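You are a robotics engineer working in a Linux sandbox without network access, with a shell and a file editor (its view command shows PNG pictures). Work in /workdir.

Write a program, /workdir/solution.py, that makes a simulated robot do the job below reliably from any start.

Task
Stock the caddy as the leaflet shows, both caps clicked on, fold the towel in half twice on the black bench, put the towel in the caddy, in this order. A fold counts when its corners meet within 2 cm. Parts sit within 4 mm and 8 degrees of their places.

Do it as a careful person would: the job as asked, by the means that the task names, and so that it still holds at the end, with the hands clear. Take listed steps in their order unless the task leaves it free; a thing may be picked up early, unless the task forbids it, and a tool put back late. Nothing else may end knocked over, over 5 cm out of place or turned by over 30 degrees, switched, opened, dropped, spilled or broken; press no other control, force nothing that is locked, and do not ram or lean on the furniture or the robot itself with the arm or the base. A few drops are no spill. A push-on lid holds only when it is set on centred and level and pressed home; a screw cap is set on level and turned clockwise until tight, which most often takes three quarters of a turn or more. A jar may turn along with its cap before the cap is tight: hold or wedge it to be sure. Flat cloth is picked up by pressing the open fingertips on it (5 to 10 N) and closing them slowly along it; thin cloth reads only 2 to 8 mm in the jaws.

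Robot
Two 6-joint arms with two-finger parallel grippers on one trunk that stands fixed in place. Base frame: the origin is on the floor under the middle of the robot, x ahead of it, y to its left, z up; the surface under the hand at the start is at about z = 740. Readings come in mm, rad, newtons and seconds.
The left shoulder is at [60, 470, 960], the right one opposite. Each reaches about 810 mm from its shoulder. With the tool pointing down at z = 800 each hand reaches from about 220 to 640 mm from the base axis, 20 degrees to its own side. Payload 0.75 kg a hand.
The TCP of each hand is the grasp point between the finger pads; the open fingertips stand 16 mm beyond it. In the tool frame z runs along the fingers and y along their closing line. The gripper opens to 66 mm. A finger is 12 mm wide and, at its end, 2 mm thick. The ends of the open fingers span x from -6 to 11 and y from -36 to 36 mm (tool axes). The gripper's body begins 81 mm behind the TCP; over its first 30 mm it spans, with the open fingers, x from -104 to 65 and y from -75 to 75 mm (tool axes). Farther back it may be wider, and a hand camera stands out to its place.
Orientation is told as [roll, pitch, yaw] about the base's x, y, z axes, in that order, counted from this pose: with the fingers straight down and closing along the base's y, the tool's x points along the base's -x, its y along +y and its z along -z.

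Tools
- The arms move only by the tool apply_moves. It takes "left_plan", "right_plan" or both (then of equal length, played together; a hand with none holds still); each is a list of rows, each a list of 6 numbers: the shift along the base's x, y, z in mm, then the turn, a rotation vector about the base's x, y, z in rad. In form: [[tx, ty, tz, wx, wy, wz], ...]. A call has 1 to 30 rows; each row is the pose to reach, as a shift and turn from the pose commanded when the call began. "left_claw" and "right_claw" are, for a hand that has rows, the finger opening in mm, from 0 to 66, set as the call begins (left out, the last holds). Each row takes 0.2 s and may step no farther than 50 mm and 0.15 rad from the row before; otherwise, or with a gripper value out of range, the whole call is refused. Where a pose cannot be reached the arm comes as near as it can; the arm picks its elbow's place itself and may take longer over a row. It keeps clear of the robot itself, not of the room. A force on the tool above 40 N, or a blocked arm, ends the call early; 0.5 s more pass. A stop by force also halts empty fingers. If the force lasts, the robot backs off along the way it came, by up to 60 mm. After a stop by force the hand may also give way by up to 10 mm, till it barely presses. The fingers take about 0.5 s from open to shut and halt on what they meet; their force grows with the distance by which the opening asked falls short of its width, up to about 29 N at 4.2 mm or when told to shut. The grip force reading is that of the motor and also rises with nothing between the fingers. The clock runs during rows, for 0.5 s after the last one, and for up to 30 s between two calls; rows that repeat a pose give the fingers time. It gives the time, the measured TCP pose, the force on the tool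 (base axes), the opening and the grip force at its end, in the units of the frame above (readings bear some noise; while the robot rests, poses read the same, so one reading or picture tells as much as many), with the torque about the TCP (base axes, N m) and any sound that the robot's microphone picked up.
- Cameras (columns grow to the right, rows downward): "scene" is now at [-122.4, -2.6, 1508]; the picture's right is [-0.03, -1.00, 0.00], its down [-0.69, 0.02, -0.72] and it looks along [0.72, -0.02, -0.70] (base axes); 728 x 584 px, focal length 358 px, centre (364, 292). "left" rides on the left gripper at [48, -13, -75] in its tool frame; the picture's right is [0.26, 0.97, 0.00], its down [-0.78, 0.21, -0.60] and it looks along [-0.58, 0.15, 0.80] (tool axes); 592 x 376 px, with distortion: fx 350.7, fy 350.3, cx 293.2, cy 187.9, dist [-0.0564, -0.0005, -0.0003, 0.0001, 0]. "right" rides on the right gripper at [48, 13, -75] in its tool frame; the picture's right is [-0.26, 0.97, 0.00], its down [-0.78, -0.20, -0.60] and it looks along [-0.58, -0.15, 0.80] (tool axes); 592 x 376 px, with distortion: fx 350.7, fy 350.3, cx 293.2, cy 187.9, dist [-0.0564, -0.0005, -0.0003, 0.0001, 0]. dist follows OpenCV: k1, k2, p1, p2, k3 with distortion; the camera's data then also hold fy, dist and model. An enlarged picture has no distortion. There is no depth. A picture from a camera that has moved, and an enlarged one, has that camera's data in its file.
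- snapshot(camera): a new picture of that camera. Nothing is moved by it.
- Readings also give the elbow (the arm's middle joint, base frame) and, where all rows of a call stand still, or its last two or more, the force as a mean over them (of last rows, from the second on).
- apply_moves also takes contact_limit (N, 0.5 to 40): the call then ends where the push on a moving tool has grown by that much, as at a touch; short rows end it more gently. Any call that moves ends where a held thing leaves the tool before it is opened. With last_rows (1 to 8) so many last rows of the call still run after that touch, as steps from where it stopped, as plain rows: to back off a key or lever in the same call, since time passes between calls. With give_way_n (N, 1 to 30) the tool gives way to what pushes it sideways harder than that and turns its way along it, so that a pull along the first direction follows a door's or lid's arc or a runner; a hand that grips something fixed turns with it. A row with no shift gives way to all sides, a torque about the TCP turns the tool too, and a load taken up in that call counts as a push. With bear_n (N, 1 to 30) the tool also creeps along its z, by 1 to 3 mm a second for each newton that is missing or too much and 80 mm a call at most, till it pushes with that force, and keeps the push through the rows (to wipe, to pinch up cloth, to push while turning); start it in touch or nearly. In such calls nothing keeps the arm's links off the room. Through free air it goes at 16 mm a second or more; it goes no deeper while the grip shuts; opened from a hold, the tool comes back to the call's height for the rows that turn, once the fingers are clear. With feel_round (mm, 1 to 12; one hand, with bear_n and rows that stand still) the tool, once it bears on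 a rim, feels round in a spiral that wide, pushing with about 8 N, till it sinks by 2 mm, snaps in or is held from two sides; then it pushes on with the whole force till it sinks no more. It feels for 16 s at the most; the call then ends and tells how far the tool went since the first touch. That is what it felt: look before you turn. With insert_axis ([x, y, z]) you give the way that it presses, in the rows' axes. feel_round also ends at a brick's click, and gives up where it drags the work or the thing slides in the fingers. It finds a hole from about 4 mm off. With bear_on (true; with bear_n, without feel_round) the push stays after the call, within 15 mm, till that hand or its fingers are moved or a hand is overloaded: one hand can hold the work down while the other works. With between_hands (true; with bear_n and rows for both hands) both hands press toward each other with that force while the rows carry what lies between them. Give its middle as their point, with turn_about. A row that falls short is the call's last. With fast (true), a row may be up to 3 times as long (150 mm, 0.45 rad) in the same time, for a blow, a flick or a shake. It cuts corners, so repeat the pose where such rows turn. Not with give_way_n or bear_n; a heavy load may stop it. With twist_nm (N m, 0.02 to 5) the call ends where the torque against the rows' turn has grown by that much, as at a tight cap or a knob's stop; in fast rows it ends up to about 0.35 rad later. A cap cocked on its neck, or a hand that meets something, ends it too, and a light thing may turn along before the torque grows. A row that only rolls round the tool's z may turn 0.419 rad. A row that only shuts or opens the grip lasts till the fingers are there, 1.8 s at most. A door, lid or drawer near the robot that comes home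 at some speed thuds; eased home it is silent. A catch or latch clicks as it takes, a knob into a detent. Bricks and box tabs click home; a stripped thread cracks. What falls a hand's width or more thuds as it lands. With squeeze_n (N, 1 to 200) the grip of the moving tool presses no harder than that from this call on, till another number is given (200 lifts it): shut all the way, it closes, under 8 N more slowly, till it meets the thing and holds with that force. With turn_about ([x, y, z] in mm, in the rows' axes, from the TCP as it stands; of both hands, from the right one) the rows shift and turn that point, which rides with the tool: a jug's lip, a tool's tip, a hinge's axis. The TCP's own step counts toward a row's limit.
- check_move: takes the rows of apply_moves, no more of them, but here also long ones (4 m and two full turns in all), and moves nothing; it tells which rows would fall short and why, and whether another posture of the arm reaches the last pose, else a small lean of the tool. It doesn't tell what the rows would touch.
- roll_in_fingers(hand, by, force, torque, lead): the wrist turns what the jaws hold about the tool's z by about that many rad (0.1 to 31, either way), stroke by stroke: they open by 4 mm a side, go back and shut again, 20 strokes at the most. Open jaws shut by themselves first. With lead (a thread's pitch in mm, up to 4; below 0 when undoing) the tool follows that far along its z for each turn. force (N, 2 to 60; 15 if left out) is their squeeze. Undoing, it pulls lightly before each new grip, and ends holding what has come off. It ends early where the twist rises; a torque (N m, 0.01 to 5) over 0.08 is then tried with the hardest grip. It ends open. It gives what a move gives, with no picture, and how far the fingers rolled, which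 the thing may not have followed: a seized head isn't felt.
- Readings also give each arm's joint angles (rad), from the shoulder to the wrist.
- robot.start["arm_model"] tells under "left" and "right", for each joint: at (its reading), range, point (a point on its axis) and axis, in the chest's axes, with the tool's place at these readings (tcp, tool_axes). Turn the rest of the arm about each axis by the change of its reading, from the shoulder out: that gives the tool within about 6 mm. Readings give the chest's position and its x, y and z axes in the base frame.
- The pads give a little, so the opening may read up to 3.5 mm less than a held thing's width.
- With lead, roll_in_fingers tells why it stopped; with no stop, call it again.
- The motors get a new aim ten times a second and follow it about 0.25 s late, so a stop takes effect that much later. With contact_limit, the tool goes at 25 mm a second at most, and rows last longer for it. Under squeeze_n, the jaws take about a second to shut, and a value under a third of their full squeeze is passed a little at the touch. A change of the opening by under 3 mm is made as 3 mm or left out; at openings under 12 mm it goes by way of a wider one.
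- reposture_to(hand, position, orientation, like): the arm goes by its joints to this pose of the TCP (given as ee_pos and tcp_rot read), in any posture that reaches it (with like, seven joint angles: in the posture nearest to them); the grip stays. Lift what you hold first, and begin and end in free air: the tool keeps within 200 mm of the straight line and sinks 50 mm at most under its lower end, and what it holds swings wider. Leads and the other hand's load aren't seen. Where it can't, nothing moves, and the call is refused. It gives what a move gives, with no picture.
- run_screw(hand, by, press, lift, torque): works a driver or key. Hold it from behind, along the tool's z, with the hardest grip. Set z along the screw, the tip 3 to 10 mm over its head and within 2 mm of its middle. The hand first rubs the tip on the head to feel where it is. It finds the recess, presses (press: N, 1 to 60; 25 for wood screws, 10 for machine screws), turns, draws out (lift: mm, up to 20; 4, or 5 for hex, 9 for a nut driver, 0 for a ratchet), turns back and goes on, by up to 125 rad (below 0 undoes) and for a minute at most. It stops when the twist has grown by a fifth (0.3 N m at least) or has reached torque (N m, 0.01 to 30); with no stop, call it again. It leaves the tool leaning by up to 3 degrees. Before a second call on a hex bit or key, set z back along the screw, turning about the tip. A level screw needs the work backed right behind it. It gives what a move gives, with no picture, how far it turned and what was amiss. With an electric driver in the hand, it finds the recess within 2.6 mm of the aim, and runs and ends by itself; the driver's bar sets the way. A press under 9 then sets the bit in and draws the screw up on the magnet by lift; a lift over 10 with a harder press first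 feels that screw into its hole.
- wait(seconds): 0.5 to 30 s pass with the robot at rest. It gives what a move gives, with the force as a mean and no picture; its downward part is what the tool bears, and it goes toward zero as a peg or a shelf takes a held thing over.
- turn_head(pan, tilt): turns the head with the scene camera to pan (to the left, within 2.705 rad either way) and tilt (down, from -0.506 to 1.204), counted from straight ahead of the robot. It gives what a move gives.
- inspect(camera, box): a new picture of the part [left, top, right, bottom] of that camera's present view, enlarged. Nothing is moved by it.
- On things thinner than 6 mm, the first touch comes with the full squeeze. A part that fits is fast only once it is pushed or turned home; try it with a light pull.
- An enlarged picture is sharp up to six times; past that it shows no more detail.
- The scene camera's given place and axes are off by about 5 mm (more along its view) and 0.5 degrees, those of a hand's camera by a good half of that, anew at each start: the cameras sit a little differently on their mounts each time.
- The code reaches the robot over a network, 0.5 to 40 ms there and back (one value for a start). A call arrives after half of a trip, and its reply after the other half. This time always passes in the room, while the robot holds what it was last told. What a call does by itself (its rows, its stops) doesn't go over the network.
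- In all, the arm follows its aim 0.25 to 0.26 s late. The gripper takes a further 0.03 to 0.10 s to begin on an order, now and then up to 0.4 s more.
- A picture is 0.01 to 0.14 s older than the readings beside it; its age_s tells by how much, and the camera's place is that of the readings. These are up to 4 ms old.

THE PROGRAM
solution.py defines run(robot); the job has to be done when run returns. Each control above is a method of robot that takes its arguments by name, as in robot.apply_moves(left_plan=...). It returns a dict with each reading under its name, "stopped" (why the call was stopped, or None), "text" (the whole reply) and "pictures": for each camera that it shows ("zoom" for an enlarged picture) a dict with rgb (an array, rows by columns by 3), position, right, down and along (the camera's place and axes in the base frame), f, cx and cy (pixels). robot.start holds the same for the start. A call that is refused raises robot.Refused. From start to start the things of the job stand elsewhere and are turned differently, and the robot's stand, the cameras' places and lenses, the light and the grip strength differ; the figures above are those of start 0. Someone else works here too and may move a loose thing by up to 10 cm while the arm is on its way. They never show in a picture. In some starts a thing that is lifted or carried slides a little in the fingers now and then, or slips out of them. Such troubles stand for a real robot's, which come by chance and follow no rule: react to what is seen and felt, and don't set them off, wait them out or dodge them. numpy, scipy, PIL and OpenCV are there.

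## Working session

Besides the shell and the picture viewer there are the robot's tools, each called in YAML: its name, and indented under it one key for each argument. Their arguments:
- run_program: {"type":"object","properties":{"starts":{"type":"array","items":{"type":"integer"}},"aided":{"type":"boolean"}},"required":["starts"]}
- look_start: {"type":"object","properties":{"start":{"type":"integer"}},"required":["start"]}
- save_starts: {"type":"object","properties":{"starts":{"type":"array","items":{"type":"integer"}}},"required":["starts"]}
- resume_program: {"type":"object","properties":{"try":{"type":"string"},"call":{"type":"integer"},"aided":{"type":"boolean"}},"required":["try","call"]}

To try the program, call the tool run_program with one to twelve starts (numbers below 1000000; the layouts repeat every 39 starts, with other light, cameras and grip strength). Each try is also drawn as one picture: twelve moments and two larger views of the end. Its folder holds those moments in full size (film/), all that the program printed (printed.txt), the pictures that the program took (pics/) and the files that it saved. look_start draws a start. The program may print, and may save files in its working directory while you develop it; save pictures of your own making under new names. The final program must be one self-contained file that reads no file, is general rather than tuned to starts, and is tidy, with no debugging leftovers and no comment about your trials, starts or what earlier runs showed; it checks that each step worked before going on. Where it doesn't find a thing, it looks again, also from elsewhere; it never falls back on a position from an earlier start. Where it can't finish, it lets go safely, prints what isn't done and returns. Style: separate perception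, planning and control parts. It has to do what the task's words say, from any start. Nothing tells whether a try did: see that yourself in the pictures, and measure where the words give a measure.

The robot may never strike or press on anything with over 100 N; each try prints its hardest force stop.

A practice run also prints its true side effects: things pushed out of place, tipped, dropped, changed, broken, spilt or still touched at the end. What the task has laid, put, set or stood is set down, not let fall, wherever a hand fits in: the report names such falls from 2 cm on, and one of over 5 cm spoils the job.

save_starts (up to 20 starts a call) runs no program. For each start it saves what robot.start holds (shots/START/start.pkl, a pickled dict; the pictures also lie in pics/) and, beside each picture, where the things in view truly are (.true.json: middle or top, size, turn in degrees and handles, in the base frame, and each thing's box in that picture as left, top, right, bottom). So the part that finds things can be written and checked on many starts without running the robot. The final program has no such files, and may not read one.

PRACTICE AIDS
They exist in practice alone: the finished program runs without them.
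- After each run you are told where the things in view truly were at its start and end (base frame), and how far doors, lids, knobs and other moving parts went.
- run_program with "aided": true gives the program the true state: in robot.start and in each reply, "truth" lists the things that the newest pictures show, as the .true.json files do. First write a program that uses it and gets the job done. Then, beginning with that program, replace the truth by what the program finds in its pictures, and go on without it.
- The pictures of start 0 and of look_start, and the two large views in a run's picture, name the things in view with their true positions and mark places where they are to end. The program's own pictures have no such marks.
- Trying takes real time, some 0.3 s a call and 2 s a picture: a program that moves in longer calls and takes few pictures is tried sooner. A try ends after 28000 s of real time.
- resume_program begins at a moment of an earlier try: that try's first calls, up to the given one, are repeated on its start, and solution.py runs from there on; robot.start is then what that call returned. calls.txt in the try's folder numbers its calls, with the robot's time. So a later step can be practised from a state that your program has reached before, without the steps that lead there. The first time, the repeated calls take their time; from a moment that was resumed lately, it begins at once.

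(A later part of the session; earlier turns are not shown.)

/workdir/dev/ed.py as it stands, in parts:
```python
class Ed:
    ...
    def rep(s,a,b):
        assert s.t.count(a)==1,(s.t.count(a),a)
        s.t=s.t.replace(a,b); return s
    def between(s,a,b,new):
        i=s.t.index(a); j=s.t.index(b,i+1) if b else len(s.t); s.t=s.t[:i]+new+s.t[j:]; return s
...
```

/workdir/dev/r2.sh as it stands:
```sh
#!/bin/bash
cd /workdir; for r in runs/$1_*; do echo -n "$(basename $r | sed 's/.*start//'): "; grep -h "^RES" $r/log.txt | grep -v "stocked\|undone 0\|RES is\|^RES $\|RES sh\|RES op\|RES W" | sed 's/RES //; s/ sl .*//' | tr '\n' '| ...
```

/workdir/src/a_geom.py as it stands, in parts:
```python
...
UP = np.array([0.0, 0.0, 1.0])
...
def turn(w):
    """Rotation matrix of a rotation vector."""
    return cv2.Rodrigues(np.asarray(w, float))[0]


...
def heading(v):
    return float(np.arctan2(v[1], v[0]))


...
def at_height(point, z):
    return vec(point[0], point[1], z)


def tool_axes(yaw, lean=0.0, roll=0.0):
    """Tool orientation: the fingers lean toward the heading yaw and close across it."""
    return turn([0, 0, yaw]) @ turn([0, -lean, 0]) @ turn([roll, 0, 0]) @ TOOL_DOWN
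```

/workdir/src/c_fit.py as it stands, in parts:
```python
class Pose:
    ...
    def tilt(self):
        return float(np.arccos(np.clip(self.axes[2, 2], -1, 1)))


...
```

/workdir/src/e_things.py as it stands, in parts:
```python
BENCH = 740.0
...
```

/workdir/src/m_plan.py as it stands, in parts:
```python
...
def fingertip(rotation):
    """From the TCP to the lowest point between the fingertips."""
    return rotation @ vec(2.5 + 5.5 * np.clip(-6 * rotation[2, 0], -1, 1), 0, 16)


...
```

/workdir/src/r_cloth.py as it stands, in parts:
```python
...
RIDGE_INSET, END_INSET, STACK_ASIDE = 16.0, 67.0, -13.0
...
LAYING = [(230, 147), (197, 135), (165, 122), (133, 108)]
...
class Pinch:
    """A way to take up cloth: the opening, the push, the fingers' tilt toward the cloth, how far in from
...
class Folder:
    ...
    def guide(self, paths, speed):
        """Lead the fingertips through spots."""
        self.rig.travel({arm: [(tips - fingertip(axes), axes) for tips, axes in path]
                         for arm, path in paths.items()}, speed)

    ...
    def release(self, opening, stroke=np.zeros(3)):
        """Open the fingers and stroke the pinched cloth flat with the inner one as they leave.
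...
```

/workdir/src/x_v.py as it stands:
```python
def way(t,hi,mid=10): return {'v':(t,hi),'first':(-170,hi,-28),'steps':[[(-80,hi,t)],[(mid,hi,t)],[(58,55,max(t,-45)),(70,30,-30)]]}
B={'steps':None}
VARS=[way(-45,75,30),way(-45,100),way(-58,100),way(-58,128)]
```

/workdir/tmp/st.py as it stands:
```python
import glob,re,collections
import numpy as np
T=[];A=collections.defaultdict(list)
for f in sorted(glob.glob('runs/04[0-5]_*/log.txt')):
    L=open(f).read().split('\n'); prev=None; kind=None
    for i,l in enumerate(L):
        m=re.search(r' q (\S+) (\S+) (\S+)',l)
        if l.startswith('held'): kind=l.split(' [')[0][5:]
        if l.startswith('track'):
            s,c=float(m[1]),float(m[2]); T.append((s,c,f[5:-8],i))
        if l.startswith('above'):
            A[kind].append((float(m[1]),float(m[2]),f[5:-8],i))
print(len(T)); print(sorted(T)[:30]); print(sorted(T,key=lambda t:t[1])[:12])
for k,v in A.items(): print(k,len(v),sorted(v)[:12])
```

```bash
cd /workdir && mkdir -p bak/v2 && cp src/*.py bak/v2/ && python3 - <<'P'
import sys; sys.path.insert(0,'dev')
from ed import Ed
with Ed('r_cloth') as e:
    e.rep('''LAYING_TILTS = np.interp([way for way, _ in LAYING], [0, 77, 155], [0.7, 0.85, 0.75])
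''','''LAYING_TILTS = np.interp([way for way, _ in LAYING], [0, 77, 155], [0.7, 0.85, 0.75])

# How the folded towel is drawn into the tray: the fingertips' way past its middle, their height and their tilt.
STOWING = [(-170, 118, 0.49), (-80, 118, 0.84), (10, 118, 0.84), (58, 55, 0.79), (70, 30, 0.52)]
''')
    e.rep('Pinch(54, 3.5,','Pinch(54, 3.0,')
    e.rep('(way.reach + 8) * left','(way.reach + 10) * left')
    e.between('        cocked = turn(np.radians(-25)','        self.release(40)','''        square = tool_axes(heading(tray.axes[:, 0]))
        path = [(at_height(position + fingertip(axes) + 40 * outward, BENCH + 45), axes)]
        path += [(at_height(tray([STACK_ASIDE, 0, 0]) + far * drawn, BENCH + height),
                  turn(tilt * np.cross(drawn, UP)) @ square) for far, height, tilt in STOWING]
        self.guide({arm: path[:2]}, 110)
        self.guide({arm: path[2:4]}, 80)
        self.guide({arm: path[4:]}, 80)
''')
P
cat dev/ed.py; sed -n '/def stow/,/def advance/p' src/r_cloth.py; printf 'B={}\nVARS=[{}]\n' > src/x_v.py; rm -rf /tmp/var_k; ./mk3.sh r_cloth x_v s_job x_k; cat dev/st.py; cat src/dev.py
```

```text
class Ed:
    def __init__(s,name): s.f=f'/workdir/src/{name}.py'; s.t=open(s.f).read()
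    def rep(s,a,b):
        assert s.t.count(a)==1,(s.t.count(a),a)
        s.t=s.t.replace(a,b); return s
    def between(s,a,b,new):
        i=s.t.index(a); j=s.t.index(b,i+1) if b else len(s.t); s.t=s.t[:i]+new+s.t[j:]; return s
    def __enter__(s): return s
    def __exit__(s,t,*a):
        if t is None: open(s.f,'w').write(s.t)
    def stow(self, stack):
        """Take the folded towel by its closed end and draw it over the rim into the tray."""
        arm, tray = self.stocker.arm, self.stocker.caddy_by_arm()
        outward, drawn = -stack.left, -tray.axes[:, 1]
        edge = stack.edge((stack.corner(1, -1) + stack.corner(-1, -1)) / 2 + STACK_ASIDE * stack.ahead, outward)
        self.take_edge(arm, arm.offset(edge), outward, 4, STACK_PINCH)
        position, axes = arm.pose()
        square = tool_axes(heading(tray.axes[:, 0]))
        path = [(at_height(position + fingertip(axes) + 40 * outward, BENCH + 45), axes)]
        path += [(at_height(tray([STACK_ASIDE, 0, 0]) + far * drawn, BENCH + height),
                  turn(tilt * np.cross(drawn, UP)) @ square) for far, height, tilt in STOWING]
        self.guide({arm: path[:2]}, 110)
        self.guide({arm: path[2:4]}, 80)
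        self.guide({arm: path[4:]}, 80)
        self.release(40)

    def advance(self):
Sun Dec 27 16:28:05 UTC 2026
import sys,re,glob,ast,numpy as np
rows=[]
for n in sys.argv[1:]:
    for r in sorted(glob.glob(f'/workdir/runs/{n}_*')):
        try: L=open(r+'/log.txt').read().split('\n')
        except: continue
        d={'r':r.split('/')[-1].replace('start',''),'v':''}
        for i,l in enumerate(L):
            if l.startswith('VARIANT'): d['v']=L[i+1][4:]
            m=re.match(r'RES (2|W|3) (\d+) (.*)',l)
            if m: d[m[1]]=np.array(ast.literal_eval(m[3])); d['s'+m[1]]=int(m[2])
            m=re.match(r'RES F1 (\[.*?\]) (\[.*?\])',l)
            if m: d['F1']=np.r_[ast.literal_eval(m[1]),ast.literal_eval(m[2])]
            m=re.match(r'RES op ([\d. ]+)',l)
            if m: d.setdefault('op',[]).extend(float(x) for x in m[1].split())
        if '3' in d and 'W' in d: rows.append(d)
f=lambda a:' '.join(f'{int(x):3d}' for x in np.ravel(a))
print('run      var    | F1 L   R        | F2 top    2nd     3rd    | W-2                     | 3-W                     | spreads')
for d in rows: print(f"{d['r']:8s} {d['v'][:7]:7s}| {f(d['F1'])} | {f(d['2'])} | {f(d['W']-d['2'])} | {f(d['3']-d['W'])} | {d['s2']} {d['sW']} {d['s3']}", *d['op'][-2:])
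for k,g in (('F1',lambda d:d['F1']),('2',lambda d:d['2']),('W-2',lambda d:d['W']-d['2']),('3-W',lambda d:d['3']-d['W']),('3',lambda d:d['3'])):
    A=np.array([np.ravel(g(d)) for d in rows]); print(k,'mean',A.mean(0).round(1),'sd',A.std(0).round(1))
import json, pickle, time, os
_LOG = None
TRUTH = []
def dev_log(*a):
    global _LOG
    if _LOG is None: _LOG = open('log.txt', 'w')
    def f(x):
        if isinstance(x, (np.ndarray, float, np.floating)): return np.round(x, 1 if np.abs(x).max(initial=0) > 20 else 2).tolist()
        if isinstance(x, (list, tuple)): return [f(y) for y in x]
        return x
    print(*[f(x) for x in a], file=_LOG, flush=True)
def dev_call(rig, control, arguments, reply):
    rig.calls += 1
    if 'truth' in reply: TRUTH[:] = reply['truth']
    if 'left_ee_pos' in reply:
        extra = [l for l in reply['text'].split('\n') if not l.startswith(('left_', 'right_', 'chest', 'head', 'time', 'left j', 'right j', 'stops so'))]
        opts = {k: v for k, v in arguments.items() if not k.endswith('plan') and k not in ('like', 'position', 'orientation')}
        hs = [h for h in SIDES if h + '_plan' in arguments or arguments.get('hand') == h]
        dev_log(' #', rig.calls, reply['time_s'], control[:5], *[x for h in hs for x in (h[0].upper(), reply[h + '_ee_pos'], 'F', reply[h + '_force'], 'op', reply[h + '_opening'])], opts or '', extra or '')
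    for name, pic in reply.get('pictures', {}).items():
        os.makedirs('p', exist_ok=True)
        cv2.imwrite(f'p/{rig.calls:03d}_{name}.png', pic['rgb'][:, :, ::-1])
        d = {k: np.asarray(v).tolist() for k, v in pic.items() if k != 'rgb'}
        d['readings'] = {k: v for k, v in rig.readings.items() if k.startswith(('left_', 'right_'))}
        d['camera'] = arguments.get('camera'); d['truth'] = reply.get('truth')
        json.dump(d, open(f'p/{rig.calls:03d}_{name}.json', 'w'))
def truth(name, key=None): return [t for t in TRUTH if t['name'] == name and (key is None or key in t)]
def variant(n, tag):
    for i in range(999):
        try: os.makedirs(f'/tmp/var_{tag}/{i}'); return i % n
        except FileExistsError: pass
def dev_zoom(rig, pts):
    c = rig.robot.start['pictures'].get('scene') or rig.call('snapshot', camera='scene')['pictures']['scene']
    d = np.array(pts, float) - c['position']; z = d @ c['along']
    u = np.stack([c['cx'] + c['f'] * (d @ c['right']) / z, c['cy'] + c['f'] * (d @ c['down']) / z], -1)
    rig.call('inspect', camera='scene', box=[int(x) for x in (*np.maximum(u.min(0), 0), *np.minimum(u.max(0), (728, 584)))])

NAMES={'brush':'round brush','red tape':'red tape roll','blue tape':'blue tape roll','bag roll':'waste bag roll','cap':'peg cap'}
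def dev_near(kind,p):
    T=truth(NAMES[kind.name],'centre')
    if not T: return None,None
    t=min(T,key=lambda t:norm((np.array(t['centre'])-p)[:2])); return at_height(t['centre'],t['centre'][2]-t['size'][2]/2),t['tilt']
def dev_part(tag,arm,s,guess):
    f,tilt=dev_near(s.kind,s.foot)
    dev_log(tag,s.kind.name,s.foot,'d',s.foot-guess,'q',s.share,s.contrast,s.seen,'tilt',round(np.degrees(s.pose.tilt),1),*(('ERR',s.foot-f,tilt) if f is not None else ()))
def dev_held(arm,view,s):
    p=view.tool.inverse()@s.pose
    dev_log('held',s.kind.name,p.origin,'d',p.origin-arm.held.pose.origin,'dax',np.degrees(p.axes[:,2]-arm.held.pose.axes[:,2]),'q',s.share,s.contrast,s.seen,'true',*dev_near(s.kind,s.foot))
def dev_caddy(tag,s,guess=None):
    if s is None: return
    t=truth('caddy','top')
    dev_log(tag,s.foot,'yaw',round(np.degrees(heading(s.pose.axes[:,0])),1),'tilt',round(np.degrees(s.pose.tilt),1),'q',s.share,s.contrast,s.seen,*(('d',s.pose(THICK_PEG)-guess(THICK_PEG)) if guess else ()),*(('true',t[0]['top'],t[0]['yaw']) if t else ()))
def dev_true(seat):
    t=truth('caddy','top')
    if not t: return
    P=Pose(at_height(t[0]['top'],740),turn(np.radians(t[0]['yaw']+90)*UP)); f,tilt=dev_near(seat.kind,P(seat.foot))
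    if f is not None: dev_log('true miss',P.inverse()(f)-seat.foot,tilt)
def dev_leaflet(rig):
    dev_zoom(rig,[[700,-100,740],[700,-600,740],[850,-100,1020],[850,-600,1020]]); dev_log('LEAFLET',rig.calls)
def dev_corners():
    t=truth('towel'); return np.array(t[0]['own_corners']) if t else None
def dev_spread(C): return round(max(norm((a-b)[:2]) for a in C for b in C))
def dev_towel(t):
    dev_log('towel',t.middle,t.length,t.width,round(t.area/402/297,2),'corners',*[t.corner(a,b)[:2] for a,b in((-1,1),(-1,-1),(1,-1),(1,1))],'true',dev_corners())
def dev_hang(rig,arm,c):
    dev_zoom(rig,[c+[-120,170,0],c+[-120,-170,0],c+[200,170,300],c+[200,-170,300]])
    C=dev_corners()
    if C is not None: dev_log('hang',arm.opening,(C-arm.pose()[0]).round())
def dev_bench(rig): dev_zoom(rig,[[200,550,740],[200,-550,740],[800,550,800],[800,-550,800]]); dev_log('PICF',rig.calls)
def dev_variant():
    v=variant(len(VARS),'k'); dev_log('VARIANT',v); P.update(VARS[v]); dev_log('RES',*[x for k,x in VARS[v].items() if k!='steps' and (k not in B or B[k]!=x)])
    for k,x in VARS[v].items():
        if '.' in k: setattr(globals()[k.split('.')[0]+'_PINCH'],k.split('.')[1],x)
def dev_rep(tag,rig,flip=False):
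    H=dev_corners(); dev_log('PIC'+tag,rig.calls)
    if H is not None: dev_log('RES',tag,dev_spread(H),((H-H[1])@turn(np.pi*flip*UP))[[0,2,3],:2].round())
def dev_step(name,job):
    rig=job.rig; D=dev_corners()
    if name==LEAFLET[-1].name: t=job.stocker.towel; dev_log('RES stocked',round(rig.readings['time_s']),round(t.length),round(t.width))
    if 'first' in name and D is not None: dev_log('RES F1',(D[3]-D[0])[:2],(D[2]-D[1])[:2]); dev_log('PIC1',rig.calls)
    if 'second' in name: dev_rep('2',rig)
    if 'in the caddy' in name: dev_rep('3',rig,True)
def dev_dump(tag,**k):
    import types
    v=k['view']; P_=lambda p:(p.origin,p.axes); t=truth('caddy','top'); seat=k['seat']; f,tilt=dev_near(seat.kind,k['part'].origin)
    d=dict(eye=v.eye,axes=v.axes,focal=v.focal,centre=v.centre,bend=v.bend,size=v.size,rgb=v.rgb.astype(np.float16),hidden=v.hidden>0,filled=[LEAFLET.index(s) for s in k['filled']],seat=LEAFLET.index(seat),caddy=P_(k['caddy']),prior=P_(k['prior']),part=P_(k['part']),true=t,foot=f)
    if seat.kind is BRUSH: os.makedirs(tag,exist_ok=True); pickle.dump(d,open(f'{tag}/{len(os.listdir(tag)):02d}.pkl','wb'))
def dev_fallen(s):
    T=truth(NAMES[s.kind.name],'centre'); c=s.pose(s.kind.solid.middle); t=min(T,key=lambda t:norm(np.array(t['centre'])-c),default=None)
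    dev_log('fallen',s.kind.name,c,'axis',s.pose.axes[:,2],'q',s.share,s.contrast,s.seen,*(('true',t['centre'],t['tilt']) if t else ()))
```

run_program:
  starts: [6,12,29,35,3,36,18,32,26,28,21,9]
  aided: true

```text
start 6: the program ran to its end; ended at 207 s after 130 calls; force stops 0; side effects: none; picture: runs/073_start6/film.png
truly, at the start (base frame, mm): round brush middle [699.0, 375.0, 768.0], turned -165.0 degrees; red tape roll middle [469.0, 461.0, 749.0], turned -81.0 degrees; blue tape roll middle [371.0, 435.0, 749.0], turned -178.0 degrees; waste bag roll middle [388.0, 283.0, 770.0], turned -157.0 degrees; peg cap middle [521.0, 365.0, 748.0], turned -179.0 degrees; peg cap middle [519.0, 273.0, 748.0], turned -126.0 degrees; towel middle [546.0, 5.0, 743.0], its own corners [[395.0, 214.0, 743.0], [394.0, -188.0, 743.0], [691.0, -198.0, 743.0], [691.0, 204.0, 743.0]], 100% lying open; black bench top [664.0, -30.0, 740.0], turned 0.0 degrees; caddy top [510.0, -375.0, 744.0], turned -90.0 degrees
truly, at the end (base frame, mm): round brush middle [699.0, 375.0, 768.0], turned -165.0 degrees; red tape roll middle [469.0, 451.0, 749.0], turned -82.0 degrees; blue tape roll middle [371.0, 435.0, 749.0], turned -178.0 degrees; waste bag roll middle [346.0, 517.0, 770.0], turned -156.0 degrees; peg cap middle [407.0, 516.0, 748.0], turned -179.0 degrees; peg cap middle [466.0, 517.0, 748.0], turned -124.0 degrees; towel middle [501.0, -386.0, 758.0], its own corners [[434.0, -303.0, 765.0], [424.0, -300.0, 747.0], [423.0, -290.0, 752.0], [428.0, -291.0, 760.0]], 26% lying open; black bench top [664.0, -30.0, 740.0], turned 0.0 degrees; caddy top [510.0, -375.0, 744.0], turned -90.0 degrees; caddy middle [547.0, -375.0,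 790.0], turned -90.0 degrees

start 12: the program ran to its end; ended at 221 s after 139 calls; force stops 0; side effects: none; picture: runs/073_start12/film.png
truly, at the start (base frame, mm): round brush middle [458.0, 405.0, 768.0], turned 3.0 degrees; red tape roll middle [364.0, 427.0, 749.0], turned -58.0 degrees; blue tape roll middle [367.0, 337.0, 749.0], turned -120.0 degrees; waste bag roll middle [699.0, 206.0, 770.0], turned 132.0 degrees; peg cap middle [619.0, 348.0, 748.0], turned -80.0 degrees; peg cap middle [559.0, 253.0, 748.0], turned -177.0 degrees; towel middle [540.0, -32.0, 743.0], its own corners [[376.0, 168.0, 743.0], [398.0, -233.0, 743.0], [695.0, -226.0, 743.0], [673.0, 175.0, 743.0]], 100% lying open; black bench top [614.0, -30.0, 740.0], turned 0.0 degrees; caddy top [460.0, -375.0, 744.0], turned -90.0 degrees; caddy middle [498.0, -375.0, 790.0], turned -90.0 degrees
truly, at the end (base frame, mm): round brush middle [585.0, 519.0, 768.0], turned 7.0 degrees; red tape roll middle [406.0, 516.0, 749.0], turned -57.0 degrees; blue tape roll middle [466.0, 517.0, 749.0], turned -118.0 degrees; waste bag roll middle [699.0, 206.0, 770.0], turned 132.0 degrees; peg cap middle [619.0, 348.0, 748.0], turned -80.0 degrees; peg cap middle [531.0, 515.0, 748.0], turned -177.0 degrees; towel middle [440.0, -391.0, 758.0], its own corners [[362.0, -316.0, 765.0], [362.0, -309.0, 747.0], [359.0, -298.0, 751.0], [357.0, -306.0, 760.0]], 26% lying open; black bench top [614.0, -30.0, 740.0], turned 0.0 degrees; caddy top [460.0, -375.0, 744.0], turned -90.0 degrees; caddy middle [498.0, -375.0, 790.0], turned -90.0 degrees

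start 29: the program ran to its end; ended at 201 s after 129 calls; force stops 0; side effects: none; picture: runs/073_start29/film.png
truly, at the start (base frame, mm): round brush middle [705.0, 365.0, 768.0], turned -7.0 degrees; red tape roll middle [392.0, 317.0, 749.0], turned -15.0 degrees; blue tape roll middle [491.0, 342.0, 749.0], turned 130.0 degrees; waste bag roll middle [706.0, 205.0, 770.0], turned 45.0 degrees; peg cap middle [445.0, 459.0, 748.0], turned -48.0 degrees; peg cap middle [409.0, 246.0, 748.0], turned 16.0 degrees; towel middle [528.0, -31.0, 743.0], its own corners [[379.0, 180.0, 743.0], [374.0, -222.0, 743.0], [670.0, -236.0, 743.0], [676.0, 166.0, 743.0]], 100% lying open; black bench top [664.0, -30.0, 740.0], turned 0.0 degrees; caddy top [510.0, -375.0, 744.0], turned -90.0 degrees
truly, at the end (base frame, mm): round brush middle [705.0, 365.0, 768.0], turned -7.0 degrees; red tape roll middle [346.0, 516.0, 749.0], turned -15.0 degrees; blue tape roll middle [407.0, 516.0, 749.0], turned 130.0 degrees; waste bag roll middle [706.0, 205.0, 770.0], turned 45.0 degrees; peg cap middle [445.0, 459.0, 748.0], turned -48.0 degrees; peg cap middle [464.0, 516.0, 748.0], turned 15.0 degrees; towel middle [511.0, -393.0, 759.0], its own corners [[428.0, -318.0, 765.0], [431.0, -317.0, 747.0], [426.0, -305.0, 751.0], [432.0, -309.0, 759.0]], 25% lying open; black bench top [664.0, -30.0, 740.0], turned 0.0 degrees; caddy top [510.0, -375.0, 744.0], turned -90.0 degrees; caddy middle [548.0, -375.0, 790.0], turned -90.0 degrees

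start 35: the program ran to its end; ended at 204 s after 129 calls; force stops 0; side effects: none; picture: runs/073_start35/film.png
truly, at the start (base frame, mm): round brush middle [440.0, 243.0, 768.0], turned 170.0 degrees; red tape roll middle [451.0, 503.0, 749.0], turned -115.0 degrees; blue tape roll middle [672.0, 306.0, 749.0], turned 110.0 degrees; waste bag roll middle [494.0, 333.0, 770.0], turned 121.0 degrees; peg cap middle [352.0, 290.0, 748.0], turned 1.0 degrees; peg cap middle [697.0, 161.0, 748.0], turned -103.0 degrees; towel middle [529.0, 14.0, 743.0], its own corners [[370.0, 218.0, 743.0], [383.0, -184.0, 743.0], [680.0, -184.0, 743.0], [667.0, 218.0, 743.0]], 100% lying open; black bench top [614.0, -30.0, 740.0], turned 0.0 degrees; caddy top [460.0, -375.0, 744.0], turned -90.0 degrees; caddy middle [498.0, -375.0, 790.0], turned -90.0 degrees
truly, at the end (base frame, mm): round brush middle [403.0, 515.0, 768.0], turned 169.0 degrees; red tape roll middle [452.0, 495.0, 749.0], turned -117.0 degrees; blue tape roll middle [672.0, 306.0, 749.0], turned 110.0 degrees; waste bag roll middle [347.0, 516.0, 770.0], turned 119.0 degrees; peg cap middle [467.0, 507.0, 767.0], turned -2.0 degrees; peg cap middle [697.0, 161.0, 748.0], turned -103.0 degrees; towel middle [454.0, -390.0, 758.0], its own corners [[380.0, -311.0, 766.0], [375.0, -307.0, 747.0], [372.0, -302.0, 752.0], [374.0, -301.0, 759.0]], 26% lying open; black bench top [614.0, -30.0, 740.0], turned 0.0 degrees; caddy top [460.0, -375.0, 744.0], turned -90.0 degrees; caddy middle [497.0, -375.0, 790.0], turned -90.0 degrees

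start 3: the program ran to its end; ended at 203 s after 128 calls; force stops 0; side effects: none; picture: runs/073_start3/film.png
truly, at the start (base frame, mm): round brush middle [304.0, 242.0, 768.0], turned -52.0 degrees; red tape roll middle [310.0, 378.0, 749.0], turned -46.0 degrees; blue tape roll middle [644.0, 268.0, 749.0], turned -20.0 degrees; waste bag roll middle [240.0, 462.0, 770.0], turned 151.0 degrees; peg cap middle [223.0, 308.0, 748.0], turned -29.0 degrees; peg cap middle [552.0, 327.0, 748.0], turned 95.0 degrees; towel middle [369.0, -27.0, 743.0], its own corners [[236.0, 195.0, 743.0], [201.0, -206.0, 743.0], [496.0, -241.0, 743.0], [531.0, 159.0, 743.0]], 100% lying open; black bench top [514.0, -30.0, 740.0], turned 0.0 degrees; caddy top [360.0, -375.0, 744.0], turned -90.0 degrees; caddy middle [398.0, -375.0, 790.0], turned -90.0 degrees
truly, at the end (base frame, mm): round brush middle [344.0, 514.0, 768.0], turned -50.0 degrees; red tape roll middle [404.0, 515.0, 749.0], turned -46.0 degrees; blue tape roll middle [644.0, 268.0, 749.0], turned -20.0 degrees; waste bag roll middle [240.0, 462.0, 770.0], turned 151.0 degrees; peg cap middle [223.0, 308.0, 748.0], turned -29.0 degrees; peg cap middle [468.0, 516.0, 748.0], turned 96.0 degrees; towel middle [356.0, -393.0, 759.0], its own corners [[274.0, -320.0, 765.0], [278.0, -313.0, 747.0], [277.0, -310.0, 753.0], [269.0, -309.0, 759.0]], 25% lying open; black bench top [514.0, -30.0, 740.0], turned 0.0 degrees; caddy top [360.0, -375.0, 744.0], turned -90.0 degrees; caddy middle [398.0, -375.0, 790.0], turned -90.0 degrees; leaflet middle [740.0, -407.0, 873.0], turned -91.0 degrees

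start 36: the program ran to its end; ended at 212 s after 133 calls; force stops 0; side effects: none; picture: runs/073_start36/film.png
truly, at the start (base frame, mm): round brush middle [288.0, 407.0, 768.0], turned -9.0 degrees; red tape roll middle [334.0, 327.0, 749.0], turned -116.0 degrees; blue tape roll middle [329.0, 232.0, 749.0], turned -76.0 degrees; waste bag roll middle [440.0, 351.0, 770.0], turned 137.0 degrees; peg cap middle [672.0, 186.0, 748.0], turned 80.0 degrees; peg cap middle [258.0, 285.0, 748.0], turned -100.0 degrees; towel middle [375.0, -35.0, 743.0], its own corners [[216.0, 169.0, 743.0], [229.0, -233.0, 743.0], [526.0, -233.0, 743.0], [513.0, 169.0, 743.0]], 100% lying open; black bench top [514.0, -30.0, 740.0], turned 0.0 degrees; caddy top [360.0, -375.0, 744.0], turned -90.0 degrees; caddy middle [398.0, -375.0, 790.0], turned -90.0 degrees
truly, at the end (base frame, mm): round brush middle [400.0, 516.0, 768.0], turned -9.0 degrees; red tape roll middle [466.0, 513.0, 749.0], turned -115.0 degrees; blue tape roll middle [523.0, 514.0, 749.0], turned -76.0 degrees; waste bag roll middle [346.0, 516.0, 770.0], turned 138.0 degrees; peg cap middle [672.0, 186.0, 748.0], turned 80.0 degrees; peg cap middle [258.0, 285.0, 748.0], turned -100.0 degrees; towel middle [355.0, -401.0, 760.0], its own corners [[282.0, -319.0, 767.0], [278.0, -324.0, 747.0], [279.0, -311.0, 751.0], [277.0, -312.0, 760.0]], 24% lying open; black bench top [514.0, -30.0, 740.0], turned 0.0 degrees; caddy top [360.0, -375.0, 744.0], turned -90.0 degrees; caddy middle [397.0, -375.0, 790.0], turned -90.0 degrees; leaflet middle [715.0, -346.0, 873.0], turned -90.0 degrees

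start 18: the program ran to its end; ended at 205 s after 128 calls; force stops 0; side effects: none; picture: runs/073_start18/film.png
truly, at the start (base frame, mm): round brush middle [349.0, 470.0, 768.0], turned -139.0 degrees; red tape roll middle [593.0, 269.0, 749.0], turned 174.0 degrees; blue tape roll middle [245.0, 227.0, 749.0], turned 11.0 degrees; waste bag roll middle [318.0, 216.0, 770.0], turned 42.0 degrees; peg cap middle [566.0, 190.0, 748.0], turned -123.0 degrees; peg cap middle [321.0, 313.0, 748.0], turned -5.0 degrees; towel middle [389.0, -21.0, 743.0], its own corners [[237.0, 188.0, 743.0], [238.0, -215.0, 743.0], [535.0, -224.0, 743.0], [534.0, 179.0, 743.0]], 100% lying open; black bench top [514.0, -30.0, 740.0], turned 0.0 degrees; caddy top [360.0, -375.0, 744.0], turned -90.0 degrees; caddy middle [398.0, -375.0, 790.0], turned -90.0 degrees; leaflet middle [721.0, -337.0, 873.0], turned -91.0 degrees
truly, at the end (base frame, mm): round brush middle [348.0, 455.0, 768.0], turned -141.0 degrees; red tape roll middle [593.0, 269.0, 749.0], turned 174.0 degrees; blue tape roll middle [245.0, 227.0, 749.0], turned 11.0 degrees; waste bag roll middle [270.0, 491.0, 770.0], turned 35.0 degrees; peg cap middle [411.0, 519.0, 748.0], turned -123.0 degrees; peg cap middle [465.0, 517.0, 748.0], turned -5.0 degrees; towel middle [333.0, -390.0, 758.0], its own corners [[274.0, -302.0, 765.0], [265.0, -300.0, 747.0], [267.0, -285.0, 750.0], [273.0, -288.0, 760.0]], 26% lying open; black bench top [514.0, -30.0, 740.0], turned 0.0 degrees; caddy top [360.0, -375.0, 744.0], turned -90.0 degrees; caddy middle [398.0, -375.0, 790.0], turned -90.0 degrees; leaflet middle [721.0, -337.0, 873.0], turned -91.0 degrees

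start 32: the program ran to its end; ended at 228 s after 139 calls; force stops 0; side effects: none; picture: runs/073_start32/film.png
truly, at the start (base frame, mm): round brush middle [355.0, 300.0, 768.0], turned -177.0 degrees; red tape roll middle [240.0, 232.0, 749.0], turned 104.0 degrees; blue tape roll middle [441.0, 380.0, 749.0], turned 118.0 degrees; waste bag roll middle [404.0, 223.0, 770.0], turned 135.0 degrees; peg cap middle [359.0, 405.0, 748.0], turned -56.0 degrees; peg cap middle [583.0, 207.0, 748.0], turned -145.0 degrees; towel middle [393.0, -95.0, 743.0], its own corners [[240.0, 113.0, 743.0], [242.0, -289.0, 743.0], [539.0, -297.0, 743.0], [537.0, 105.0, 743.0]], 100% lying open; black bench top [514.0, -80.0, 740.0], turned 0.0 degrees; caddy top [360.0, -425.0, 744.0], turned -90.0 degrees; caddy middle [398.0, -425.0, 790.0], turned -90.0 degrees
truly, at the end (base frame, mm): round brush middle [408.0, 515.0, 768.0], turned -177.0 degrees; red tape roll middle [240.0, 232.0, 749.0], turned 104.0 degrees; blue tape roll middle [466.0, 516.0, 749.0], turned 118.0 degrees; waste bag roll middle [586.0, 516.0, 770.0], turned 129.0 degrees; peg cap middle [523.0, 518.0, 748.0], turned -57.0 degrees; peg cap middle [583.0, 207.0, 748.0], turned -145.0 degrees; towel middle [360.0, -433.0, 758.0], its own corners [[283.0, -361.0, 766.0], [281.0, -356.0, 747.0], [272.0, -344.0, 751.0], [276.0, -348.0, 761.0]], 27% lying open; black bench top [514.0, -80.0, 740.0], turned 0.0 degrees; caddy top [360.0, -425.0, 744.0], turned -90.0 degrees; caddy middle [397.0, -425.0, 790.0], turned -90.0 degrees

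start 26: the program ran to its end; ended at 240 s after 144 calls; force stops 0; side effects: none; picture: runs/073_start26/film.png
truly, at the start (base frame, mm): round brush middle [318.0, 218.0, 768.0], turned 52.0 degrees; red tape roll middle [491.0, 274.0, 749.0], turned -162.0 degrees; blue tape roll middle [490.0, 405.0, 749.0], turned -164.0 degrees; waste bag roll middle [422.0, 269.0, 770.0], turned -80.0 degrees; peg cap middle [316.0, 344.0, 748.0], turned 76.0 degrees; peg cap middle [550.0, 197.0, 748.0], turned -121.0 degrees; towel middle [427.0, -93.0, 743.0], its own corners [[274.0, 115.0, 743.0], [276.0, -287.0, 743.0], [573.0, -295.0, 743.0], [571.0, 107.0, 743.0]], 100% lying open; black bench top [564.0, -80.0, 740.0], turned 0.0 degrees; caddy top [410.0, -425.0, 744.0], turned -90.0 degrees
truly, at the end (base frame, mm): round brush middle [400.0, 515.0, 768.0], turned 53.0 degrees; red tape roll middle [468.0, 514.0, 749.0], turned -162.0 degrees; blue tape roll middle [522.0, 515.0, 749.0], turned -163.0 degrees; waste bag roll middle [340.0, 514.0, 770.0], turned -81.0 degrees; peg cap middle [582.0, 516.0, 748.0], turned 78.0 degrees; peg cap middle [646.0, 517.0, 748.0], turned -120.0 degrees; towel middle [420.0, -440.0, 758.0], its own corners [[344.0, -353.0, 766.0], [343.0, -368.0, 747.0], [340.0, -354.0, 751.0], [336.0, -350.0, 759.0]], 25% lying open; black bench top [564.0, -80.0, 740.0], turned 0.0 degrees; caddy top [410.0, -425.0, 744.0], turned -90.0 degrees; caddy middle [447.0, -425.0, 790.0], turned -90.0 degrees

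start 28: the program ran to its end; ended at 203 s after 130 calls; force stops 0; side effects: none; picture: runs/073_start28/film.png
truly, at the start (base frame, mm): round brush middle [439.0, 344.0, 768.0], turned -94.0 degrees; red tape roll middle [672.0, 236.0, 749.0], turned 73.0 degrees; blue tape roll middle [485.0, 221.0, 749.0], turned 33.0 degrees; waste bag roll middle [741.0, 383.0, 770.0], turned 113.0 degrees; peg cap middle [572.0, 304.0, 748.0], turned 179.0 degrees; peg cap middle [514.0, 405.0, 748.0], turned -176.0 degrees; towel middle [467.0, -41.0, 743.0], its own corners [[321.0, 172.0, 743.0], [310.0, -230.0, 743.0], [607.0, -247.0, 743.0], [617.0, 154.0, 743.0]], 100% lying open; black bench top [614.0, -30.0, 740.0], turned 0.0 degrees; caddy top [460.0, -375.0, 744.0], turned -90.0 degrees
truly, at the end (base frame, mm): round brush middle [347.0, 516.0, 768.0], turned -93.0 degrees; red tape roll middle [672.0, 236.0, 749.0], turned 73.0 degrees; blue tape roll middle [525.0, 513.0, 749.0], turned 42.0 degrees; waste bag roll middle [741.0, 383.0, 770.0], turned 113.0 degrees; peg cap middle [572.0, 304.0, 748.0], turned 179.0 degrees; peg cap middle [464.0, 516.0, 748.0], turned -175.0 degrees; towel middle [441.0, -395.0, 759.0], its own corners [[368.0, -312.0, 765.0], [363.0, -309.0, 747.0], [363.0, -299.0, 752.0], [374.0, -304.0, 759.0]], 25% lying open; black bench top [614.0, -30.0, 740.0], turned 0.0 degrees; caddy top [460.0, -375.0, 744.0], turned -90.0 degrees; caddy middle [498.0, -375.0, 790.0], turned -90.0 degrees

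start 21: the program ran to its end; ended at 228 s after 137 calls; force stops 0; side effects: none; picture: runs/073_start21/film.png
truly, at the start (base frame, mm): round brush middle [326.0, 361.0, 768.0], turned -10.0 degrees; red tape roll middle [272.0, 240.0, 749.0], turned 47.0 degrees; blue tape roll middle [500.0, 319.0, 749.0], turned -70.0 degrees; waste bag roll middle [521.0, 221.0, 770.0], turned -172.0 degrees; peg cap middle [697.0, 287.0, 748.0], turned -153.0 degrees; peg cap middle [636.0, 211.0, 748.0], turned 9.0 degrees; towel middle [431.0, -33.0, 743.0], its own corners [[286.0, 181.0, 743.0], [273.0, -221.0, 743.0], [570.0, -240.0, 743.0], [582.0, 162.0, 743.0]], 100% lying open; black bench top [564.0, -30.0, 740.0], turned 0.0 degrees; caddy top [410.0, -375.0, 744.0], turned -90.0 degrees; caddy middle [448.0, -375.0, 790.0], turned -90.0 degrees
truly, at the end (base frame, mm): round brush middle [406.0, 516.0, 768.0], turned -11.0 degrees; red tape roll middle [465.0, 515.0, 749.0], turned 47.0 degrees; blue tape roll middle [524.0, 516.0, 749.0], turned -69.0 degrees; waste bag roll middle [584.0, 515.0, 770.0], turned -168.0 degrees; peg cap middle [697.0, 287.0, 748.0], turned -153.0 degrees; peg cap middle [636.0, 211.0, 748.0], turned 9.0 degrees; towel middle [394.0, -392.0, 759.0], its own corners [[331.0, -309.0, 768.0], [321.0, -302.0, 747.0], [323.0, -291.0, 751.0], [326.0, -297.0, 760.0]], 25% lying open; black bench top [564.0, -30.0, 740.0], turned 0.0 degrees; caddy top [410.0, -375.0, 744.0], turned -90.0 degrees; caddy middle [448.0, -375.0, 790.0], turned -90.0 degrees

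start 9: the program ran to its end; ended at 205 s after 131 calls; force stops 0; side effects: none; picture: runs/073_start9/film.png
truly, at the start (base frame, mm): round brush middle [609.0, 299.0, 768.0], turned 67.0 degrees; red tape roll middle [354.0, 438.0, 749.0], turned -143.0 degrees; blue tape roll middle [387.0, 243.0, 749.0], turned 163.0 degrees; waste bag roll middle [280.0, 439.0, 770.0], turned -11.0 degrees; peg cap middle [248.0, 339.0, 748.0], turned 49.0 degrees; peg cap middle [434.0, 389.0, 748.0], turned -149.0 degrees; towel middle [452.0, -9.0, 743.0], its own corners [[294.0, 196.0, 743.0], [305.0, -206.0, 743.0], [602.0, -208.0, 743.0], [591.0, 194.0, 743.0]], 100% lying open; black bench top [514.0, -30.0, 740.0], turned 0.0 degrees; caddy top [360.0, -375.0, 744.0], turned -90.0 degrees; caddy middle [398.0, -375.0, 790.0], turned -90.0 degrees
truly, at the end (base frame, mm): round brush middle [609.0, 299.0, 768.0], turned 67.0 degrees; red tape roll middle [354.0, 438.0, 749.0], turned -143.0 degrees; blue tape roll middle [346.0, 516.0, 749.0], turned 163.0 degrees; waste bag roll middle [280.0, 439.0, 770.0], turned -11.0 degrees; peg cap middle [248.0, 339.0, 748.0], turned 49.0 degrees; peg cap middle [465.0, 515.0, 748.0], turned -153.0 degrees; towel middle [336.0, -392.0, 759.0], its own corners [[268.0, -310.0, 766.0], [260.0, -305.0, 747.0], [261.0, -294.0, 751.0], [264.0, -298.0, 760.0]], 26% lying open; black bench top [514.0, -30.0, 740.0], turned 0.0 degrees; caddy top [360.0, -375.0, 744.0], turned -90.0 degrees; caddy middle [398.0, -375.0, 790.0], turned -90.0 degrees
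```

```bash
cd /workdir; python3 dev/st.py 073; dev/r2.sh 073 | grep -i "fail\|free"
```

```text
run      var    | F1 L   R        | F2 top    2nd     3rd    | W-2                     | 3-W                     | spreads
073_12          |   8 -16   1 -11 |  -2   0   1 -11   3  -7 |   4   4  -2   0   1   0 |  -2   3   4   0   1   4 | 11 15 18 6.2 8.9
073_18          |   6 -10   0  -9 | -13   0   1 -10 -10 -12 |   4   6  -2   2   0   4 |   0  -4  -1  -7   2  -4 | 17 16 18 6.2 9.0
073_21          |   9 -12  -1 -11 | -14   0  -1 -11  -7 -11 |   5   5  -2   0   0   1 |  -1   2   1   0   2   5 | 17 17 20 6.5 9.4
073_26          |   8 -15  -1 -14 |  -4  -8   1 -15   4 -19 |   2   3  -3   1  -3   1 |   1 -10   5   0   6   0 | 19 18 19 6.6 9.6
073_28          |  -4 -11  -1 -10 |  -6   6   0  -9 -11  -5 |   5   2  -1   0   1   3 |  -4  -5   1  -1  -1  -3 | 16 17 14 6.0 9.0
073_29          |  -1 -10   4  -9 |   1   3   4  -9  -3  -6 |   3   1  -2  -1   0   0 |  -1  -3   3  -2   2  -2 | 12 14 13 6.2 9.0
073_3           |   6 -13  -1  -9 |   1   2  -1  -8   4 -10 |   4   2  -2   0  -1   0 |  -1   3   4   5   6   6 | 12 14 12 7.0 10.1
073_32          |  10 -13   6 -11 | -11   0   6 -12  -6 -16 |   7   4  -1   0   0   2 |   2   1   4   0  11   6 | 21 18 20 6.4 10.8
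073_35          |   4 -11   1  -9 |  -5   3   1  -9  -2 -10 |   5   4  -2   0   0   1 |  -5  -3   4   4   3   3 | 13 16 12 6.8 10.2
073_36          |   8 -13  -3 -14 |  -8  -4  -3 -13  -2 -13 |   5   4  -2   0  -1   0 |  -1  -5   4   0   4   1 | 13 14 13 6.2 13.1
073_6           |   7 -11   2 -11 |  -9   2   2 -11  -4 -10 |   5   4  -2   0   0   2 |  -6  -3   1   1   0  -1 | 17 17 17 6.6 10.5
073_9           |   8 -12   0 -12 | -10   1   0 -12  -6 -10 |   5   5  -2   1   0   1 |  -3  -1   1   0   2   2 | 16 17 17 6.5 9.9
F1 mean [  5.8 -12.2   0.6 -10.8] sd [4.  1.8 2.4 1.7]
2 mean [ -6.7   0.4   0.9 -10.8  -3.3 -10.8] sd [4.8 3.4 2.3 1.9 4.9 3.8]
W-2 mean [ 4.5  3.7 -1.9  0.2 -0.2  1.2] sd [1.2 1.4 0.5 0.7 1.  1.2]
3-W mean [-1.8 -2.1  2.6  0.   3.2  1.4] sd [2.3 3.7 1.8 2.8 3.1 3.3]
3 mean [ -3.9   2.    1.6 -10.6  -0.4  -8.1] sd [4.6 6.  3.1 3.3 5.9 4.1]
```

```bash
cd /workdir; ls runs | tail -3; python3 dev/st.py 070 071 072 073 | tail -5; python3 dev/st.py 070 | tail -5; sed -n 280,315p src/q_parts.py
```

```text
073_start36
073_start6
073_start9
F1 mean [  6.7 -12.8   1.1 -11.2] sd [3.  1.7 2.7 1.6]
2 mean [ -6.3  -0.8   1.2 -11.1  -1.7 -12.1] sd [5.  3.  2.8 1.6 4.7 3.6]
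W-2 mean [ 4.4  3.9 -2.   0.3 -0.5  1.3] sd [1.5 1.5 1.1 0.9 1.3 1.1]
3-W mean [ 0.1 -0.4  3.1  1.4  3.8  3.5] sd [2.8 5.6 2.  3.8 2.8 4.7]
3 mean [-1.8  2.7  2.3 -9.4  1.6 -7.3] sd [4.6 6.8 2.4 4.  5.  6.2]
F1 mean [  5.5 -12.1   1.5 -11.1] sd [3.5 1.5 2.9 1.6]
2 mean [ -5.1  -1.3   1.6 -11.4  -0.8 -13.4] sd [5.2 3.8 3.1 1.7 5.1 3.7]
W-2 mean [ 4.1  3.5 -2.1  0.1 -0.9  1.3] sd [1.8 1.1 0.8 0.5 1.4 0.6]
3-W mean [1.1 1.6 2.8 1.4 3.8 5. ] sd [2.2 6.4 1.2 3.7 2.2 4.5]
3 mean [ 0.1  3.8  2.3 -9.9  2.1 -7.1] sd [4.2 8.5 2.1 3.3 4.7 7. ]
        """Look over the bench for a part with the hand cameras."""
        for arm in (self.helper, self.arm):
            for x, y in ((270, 420), (290, 190), (470, 420), (450, 170), (600, 330)):
                position = vec(x, y * SIDES[arm.side], BENCH + 230)
                rotation = tool_axes(arm.chain.outward(position), max(0.0, arm.chain.least_lean(position)))
                self.hands.go_over(arm, position, rotation, BENCH + 200, **{f"{arm.side}_claw": 66.0})
                view = self.eyes.hand(arm)
                self.hide_filled(view, self.caddy_by_arm())
                for part in find_parts(view, kind, self.ground):
                    dev_part("search", arm, part, part.foot)  # dev
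                    if part.quality > 0.5:
                        self.hands.park(arm)
                        part.pose, part.by_scene = part.pose.shifted(part.foot - arm.offset(part.foot)), False
                        return part
            self.hands.park(arm)
        raise Failure(f"the {kind.name} is not to be seen")

    def obstacles(self):
        obstacles = Obstacles()
        obstacles.add_caddy(self.caddy)
        for part in self.parts:
            obstacles.add_part(part.kind, part.foot)
        return obstacles

    def planner(self, arm, kind, onward, towel, shifts=(0.0,)):
        def plan(seen, foot):
            obstacles = self.obstacles()
            if seen[2] < towel.top - 3:
                obstacles.add_towel(towel, seen)
            return plan_grasps(arm.chain, kind, foot, obstacles.shift(foot - seen), onward, shifts)
        return plan

    # ---- bringing a part within reach

    def is_covered(self, part, view):
        """Whether the towel's edge lies on a part."""
```

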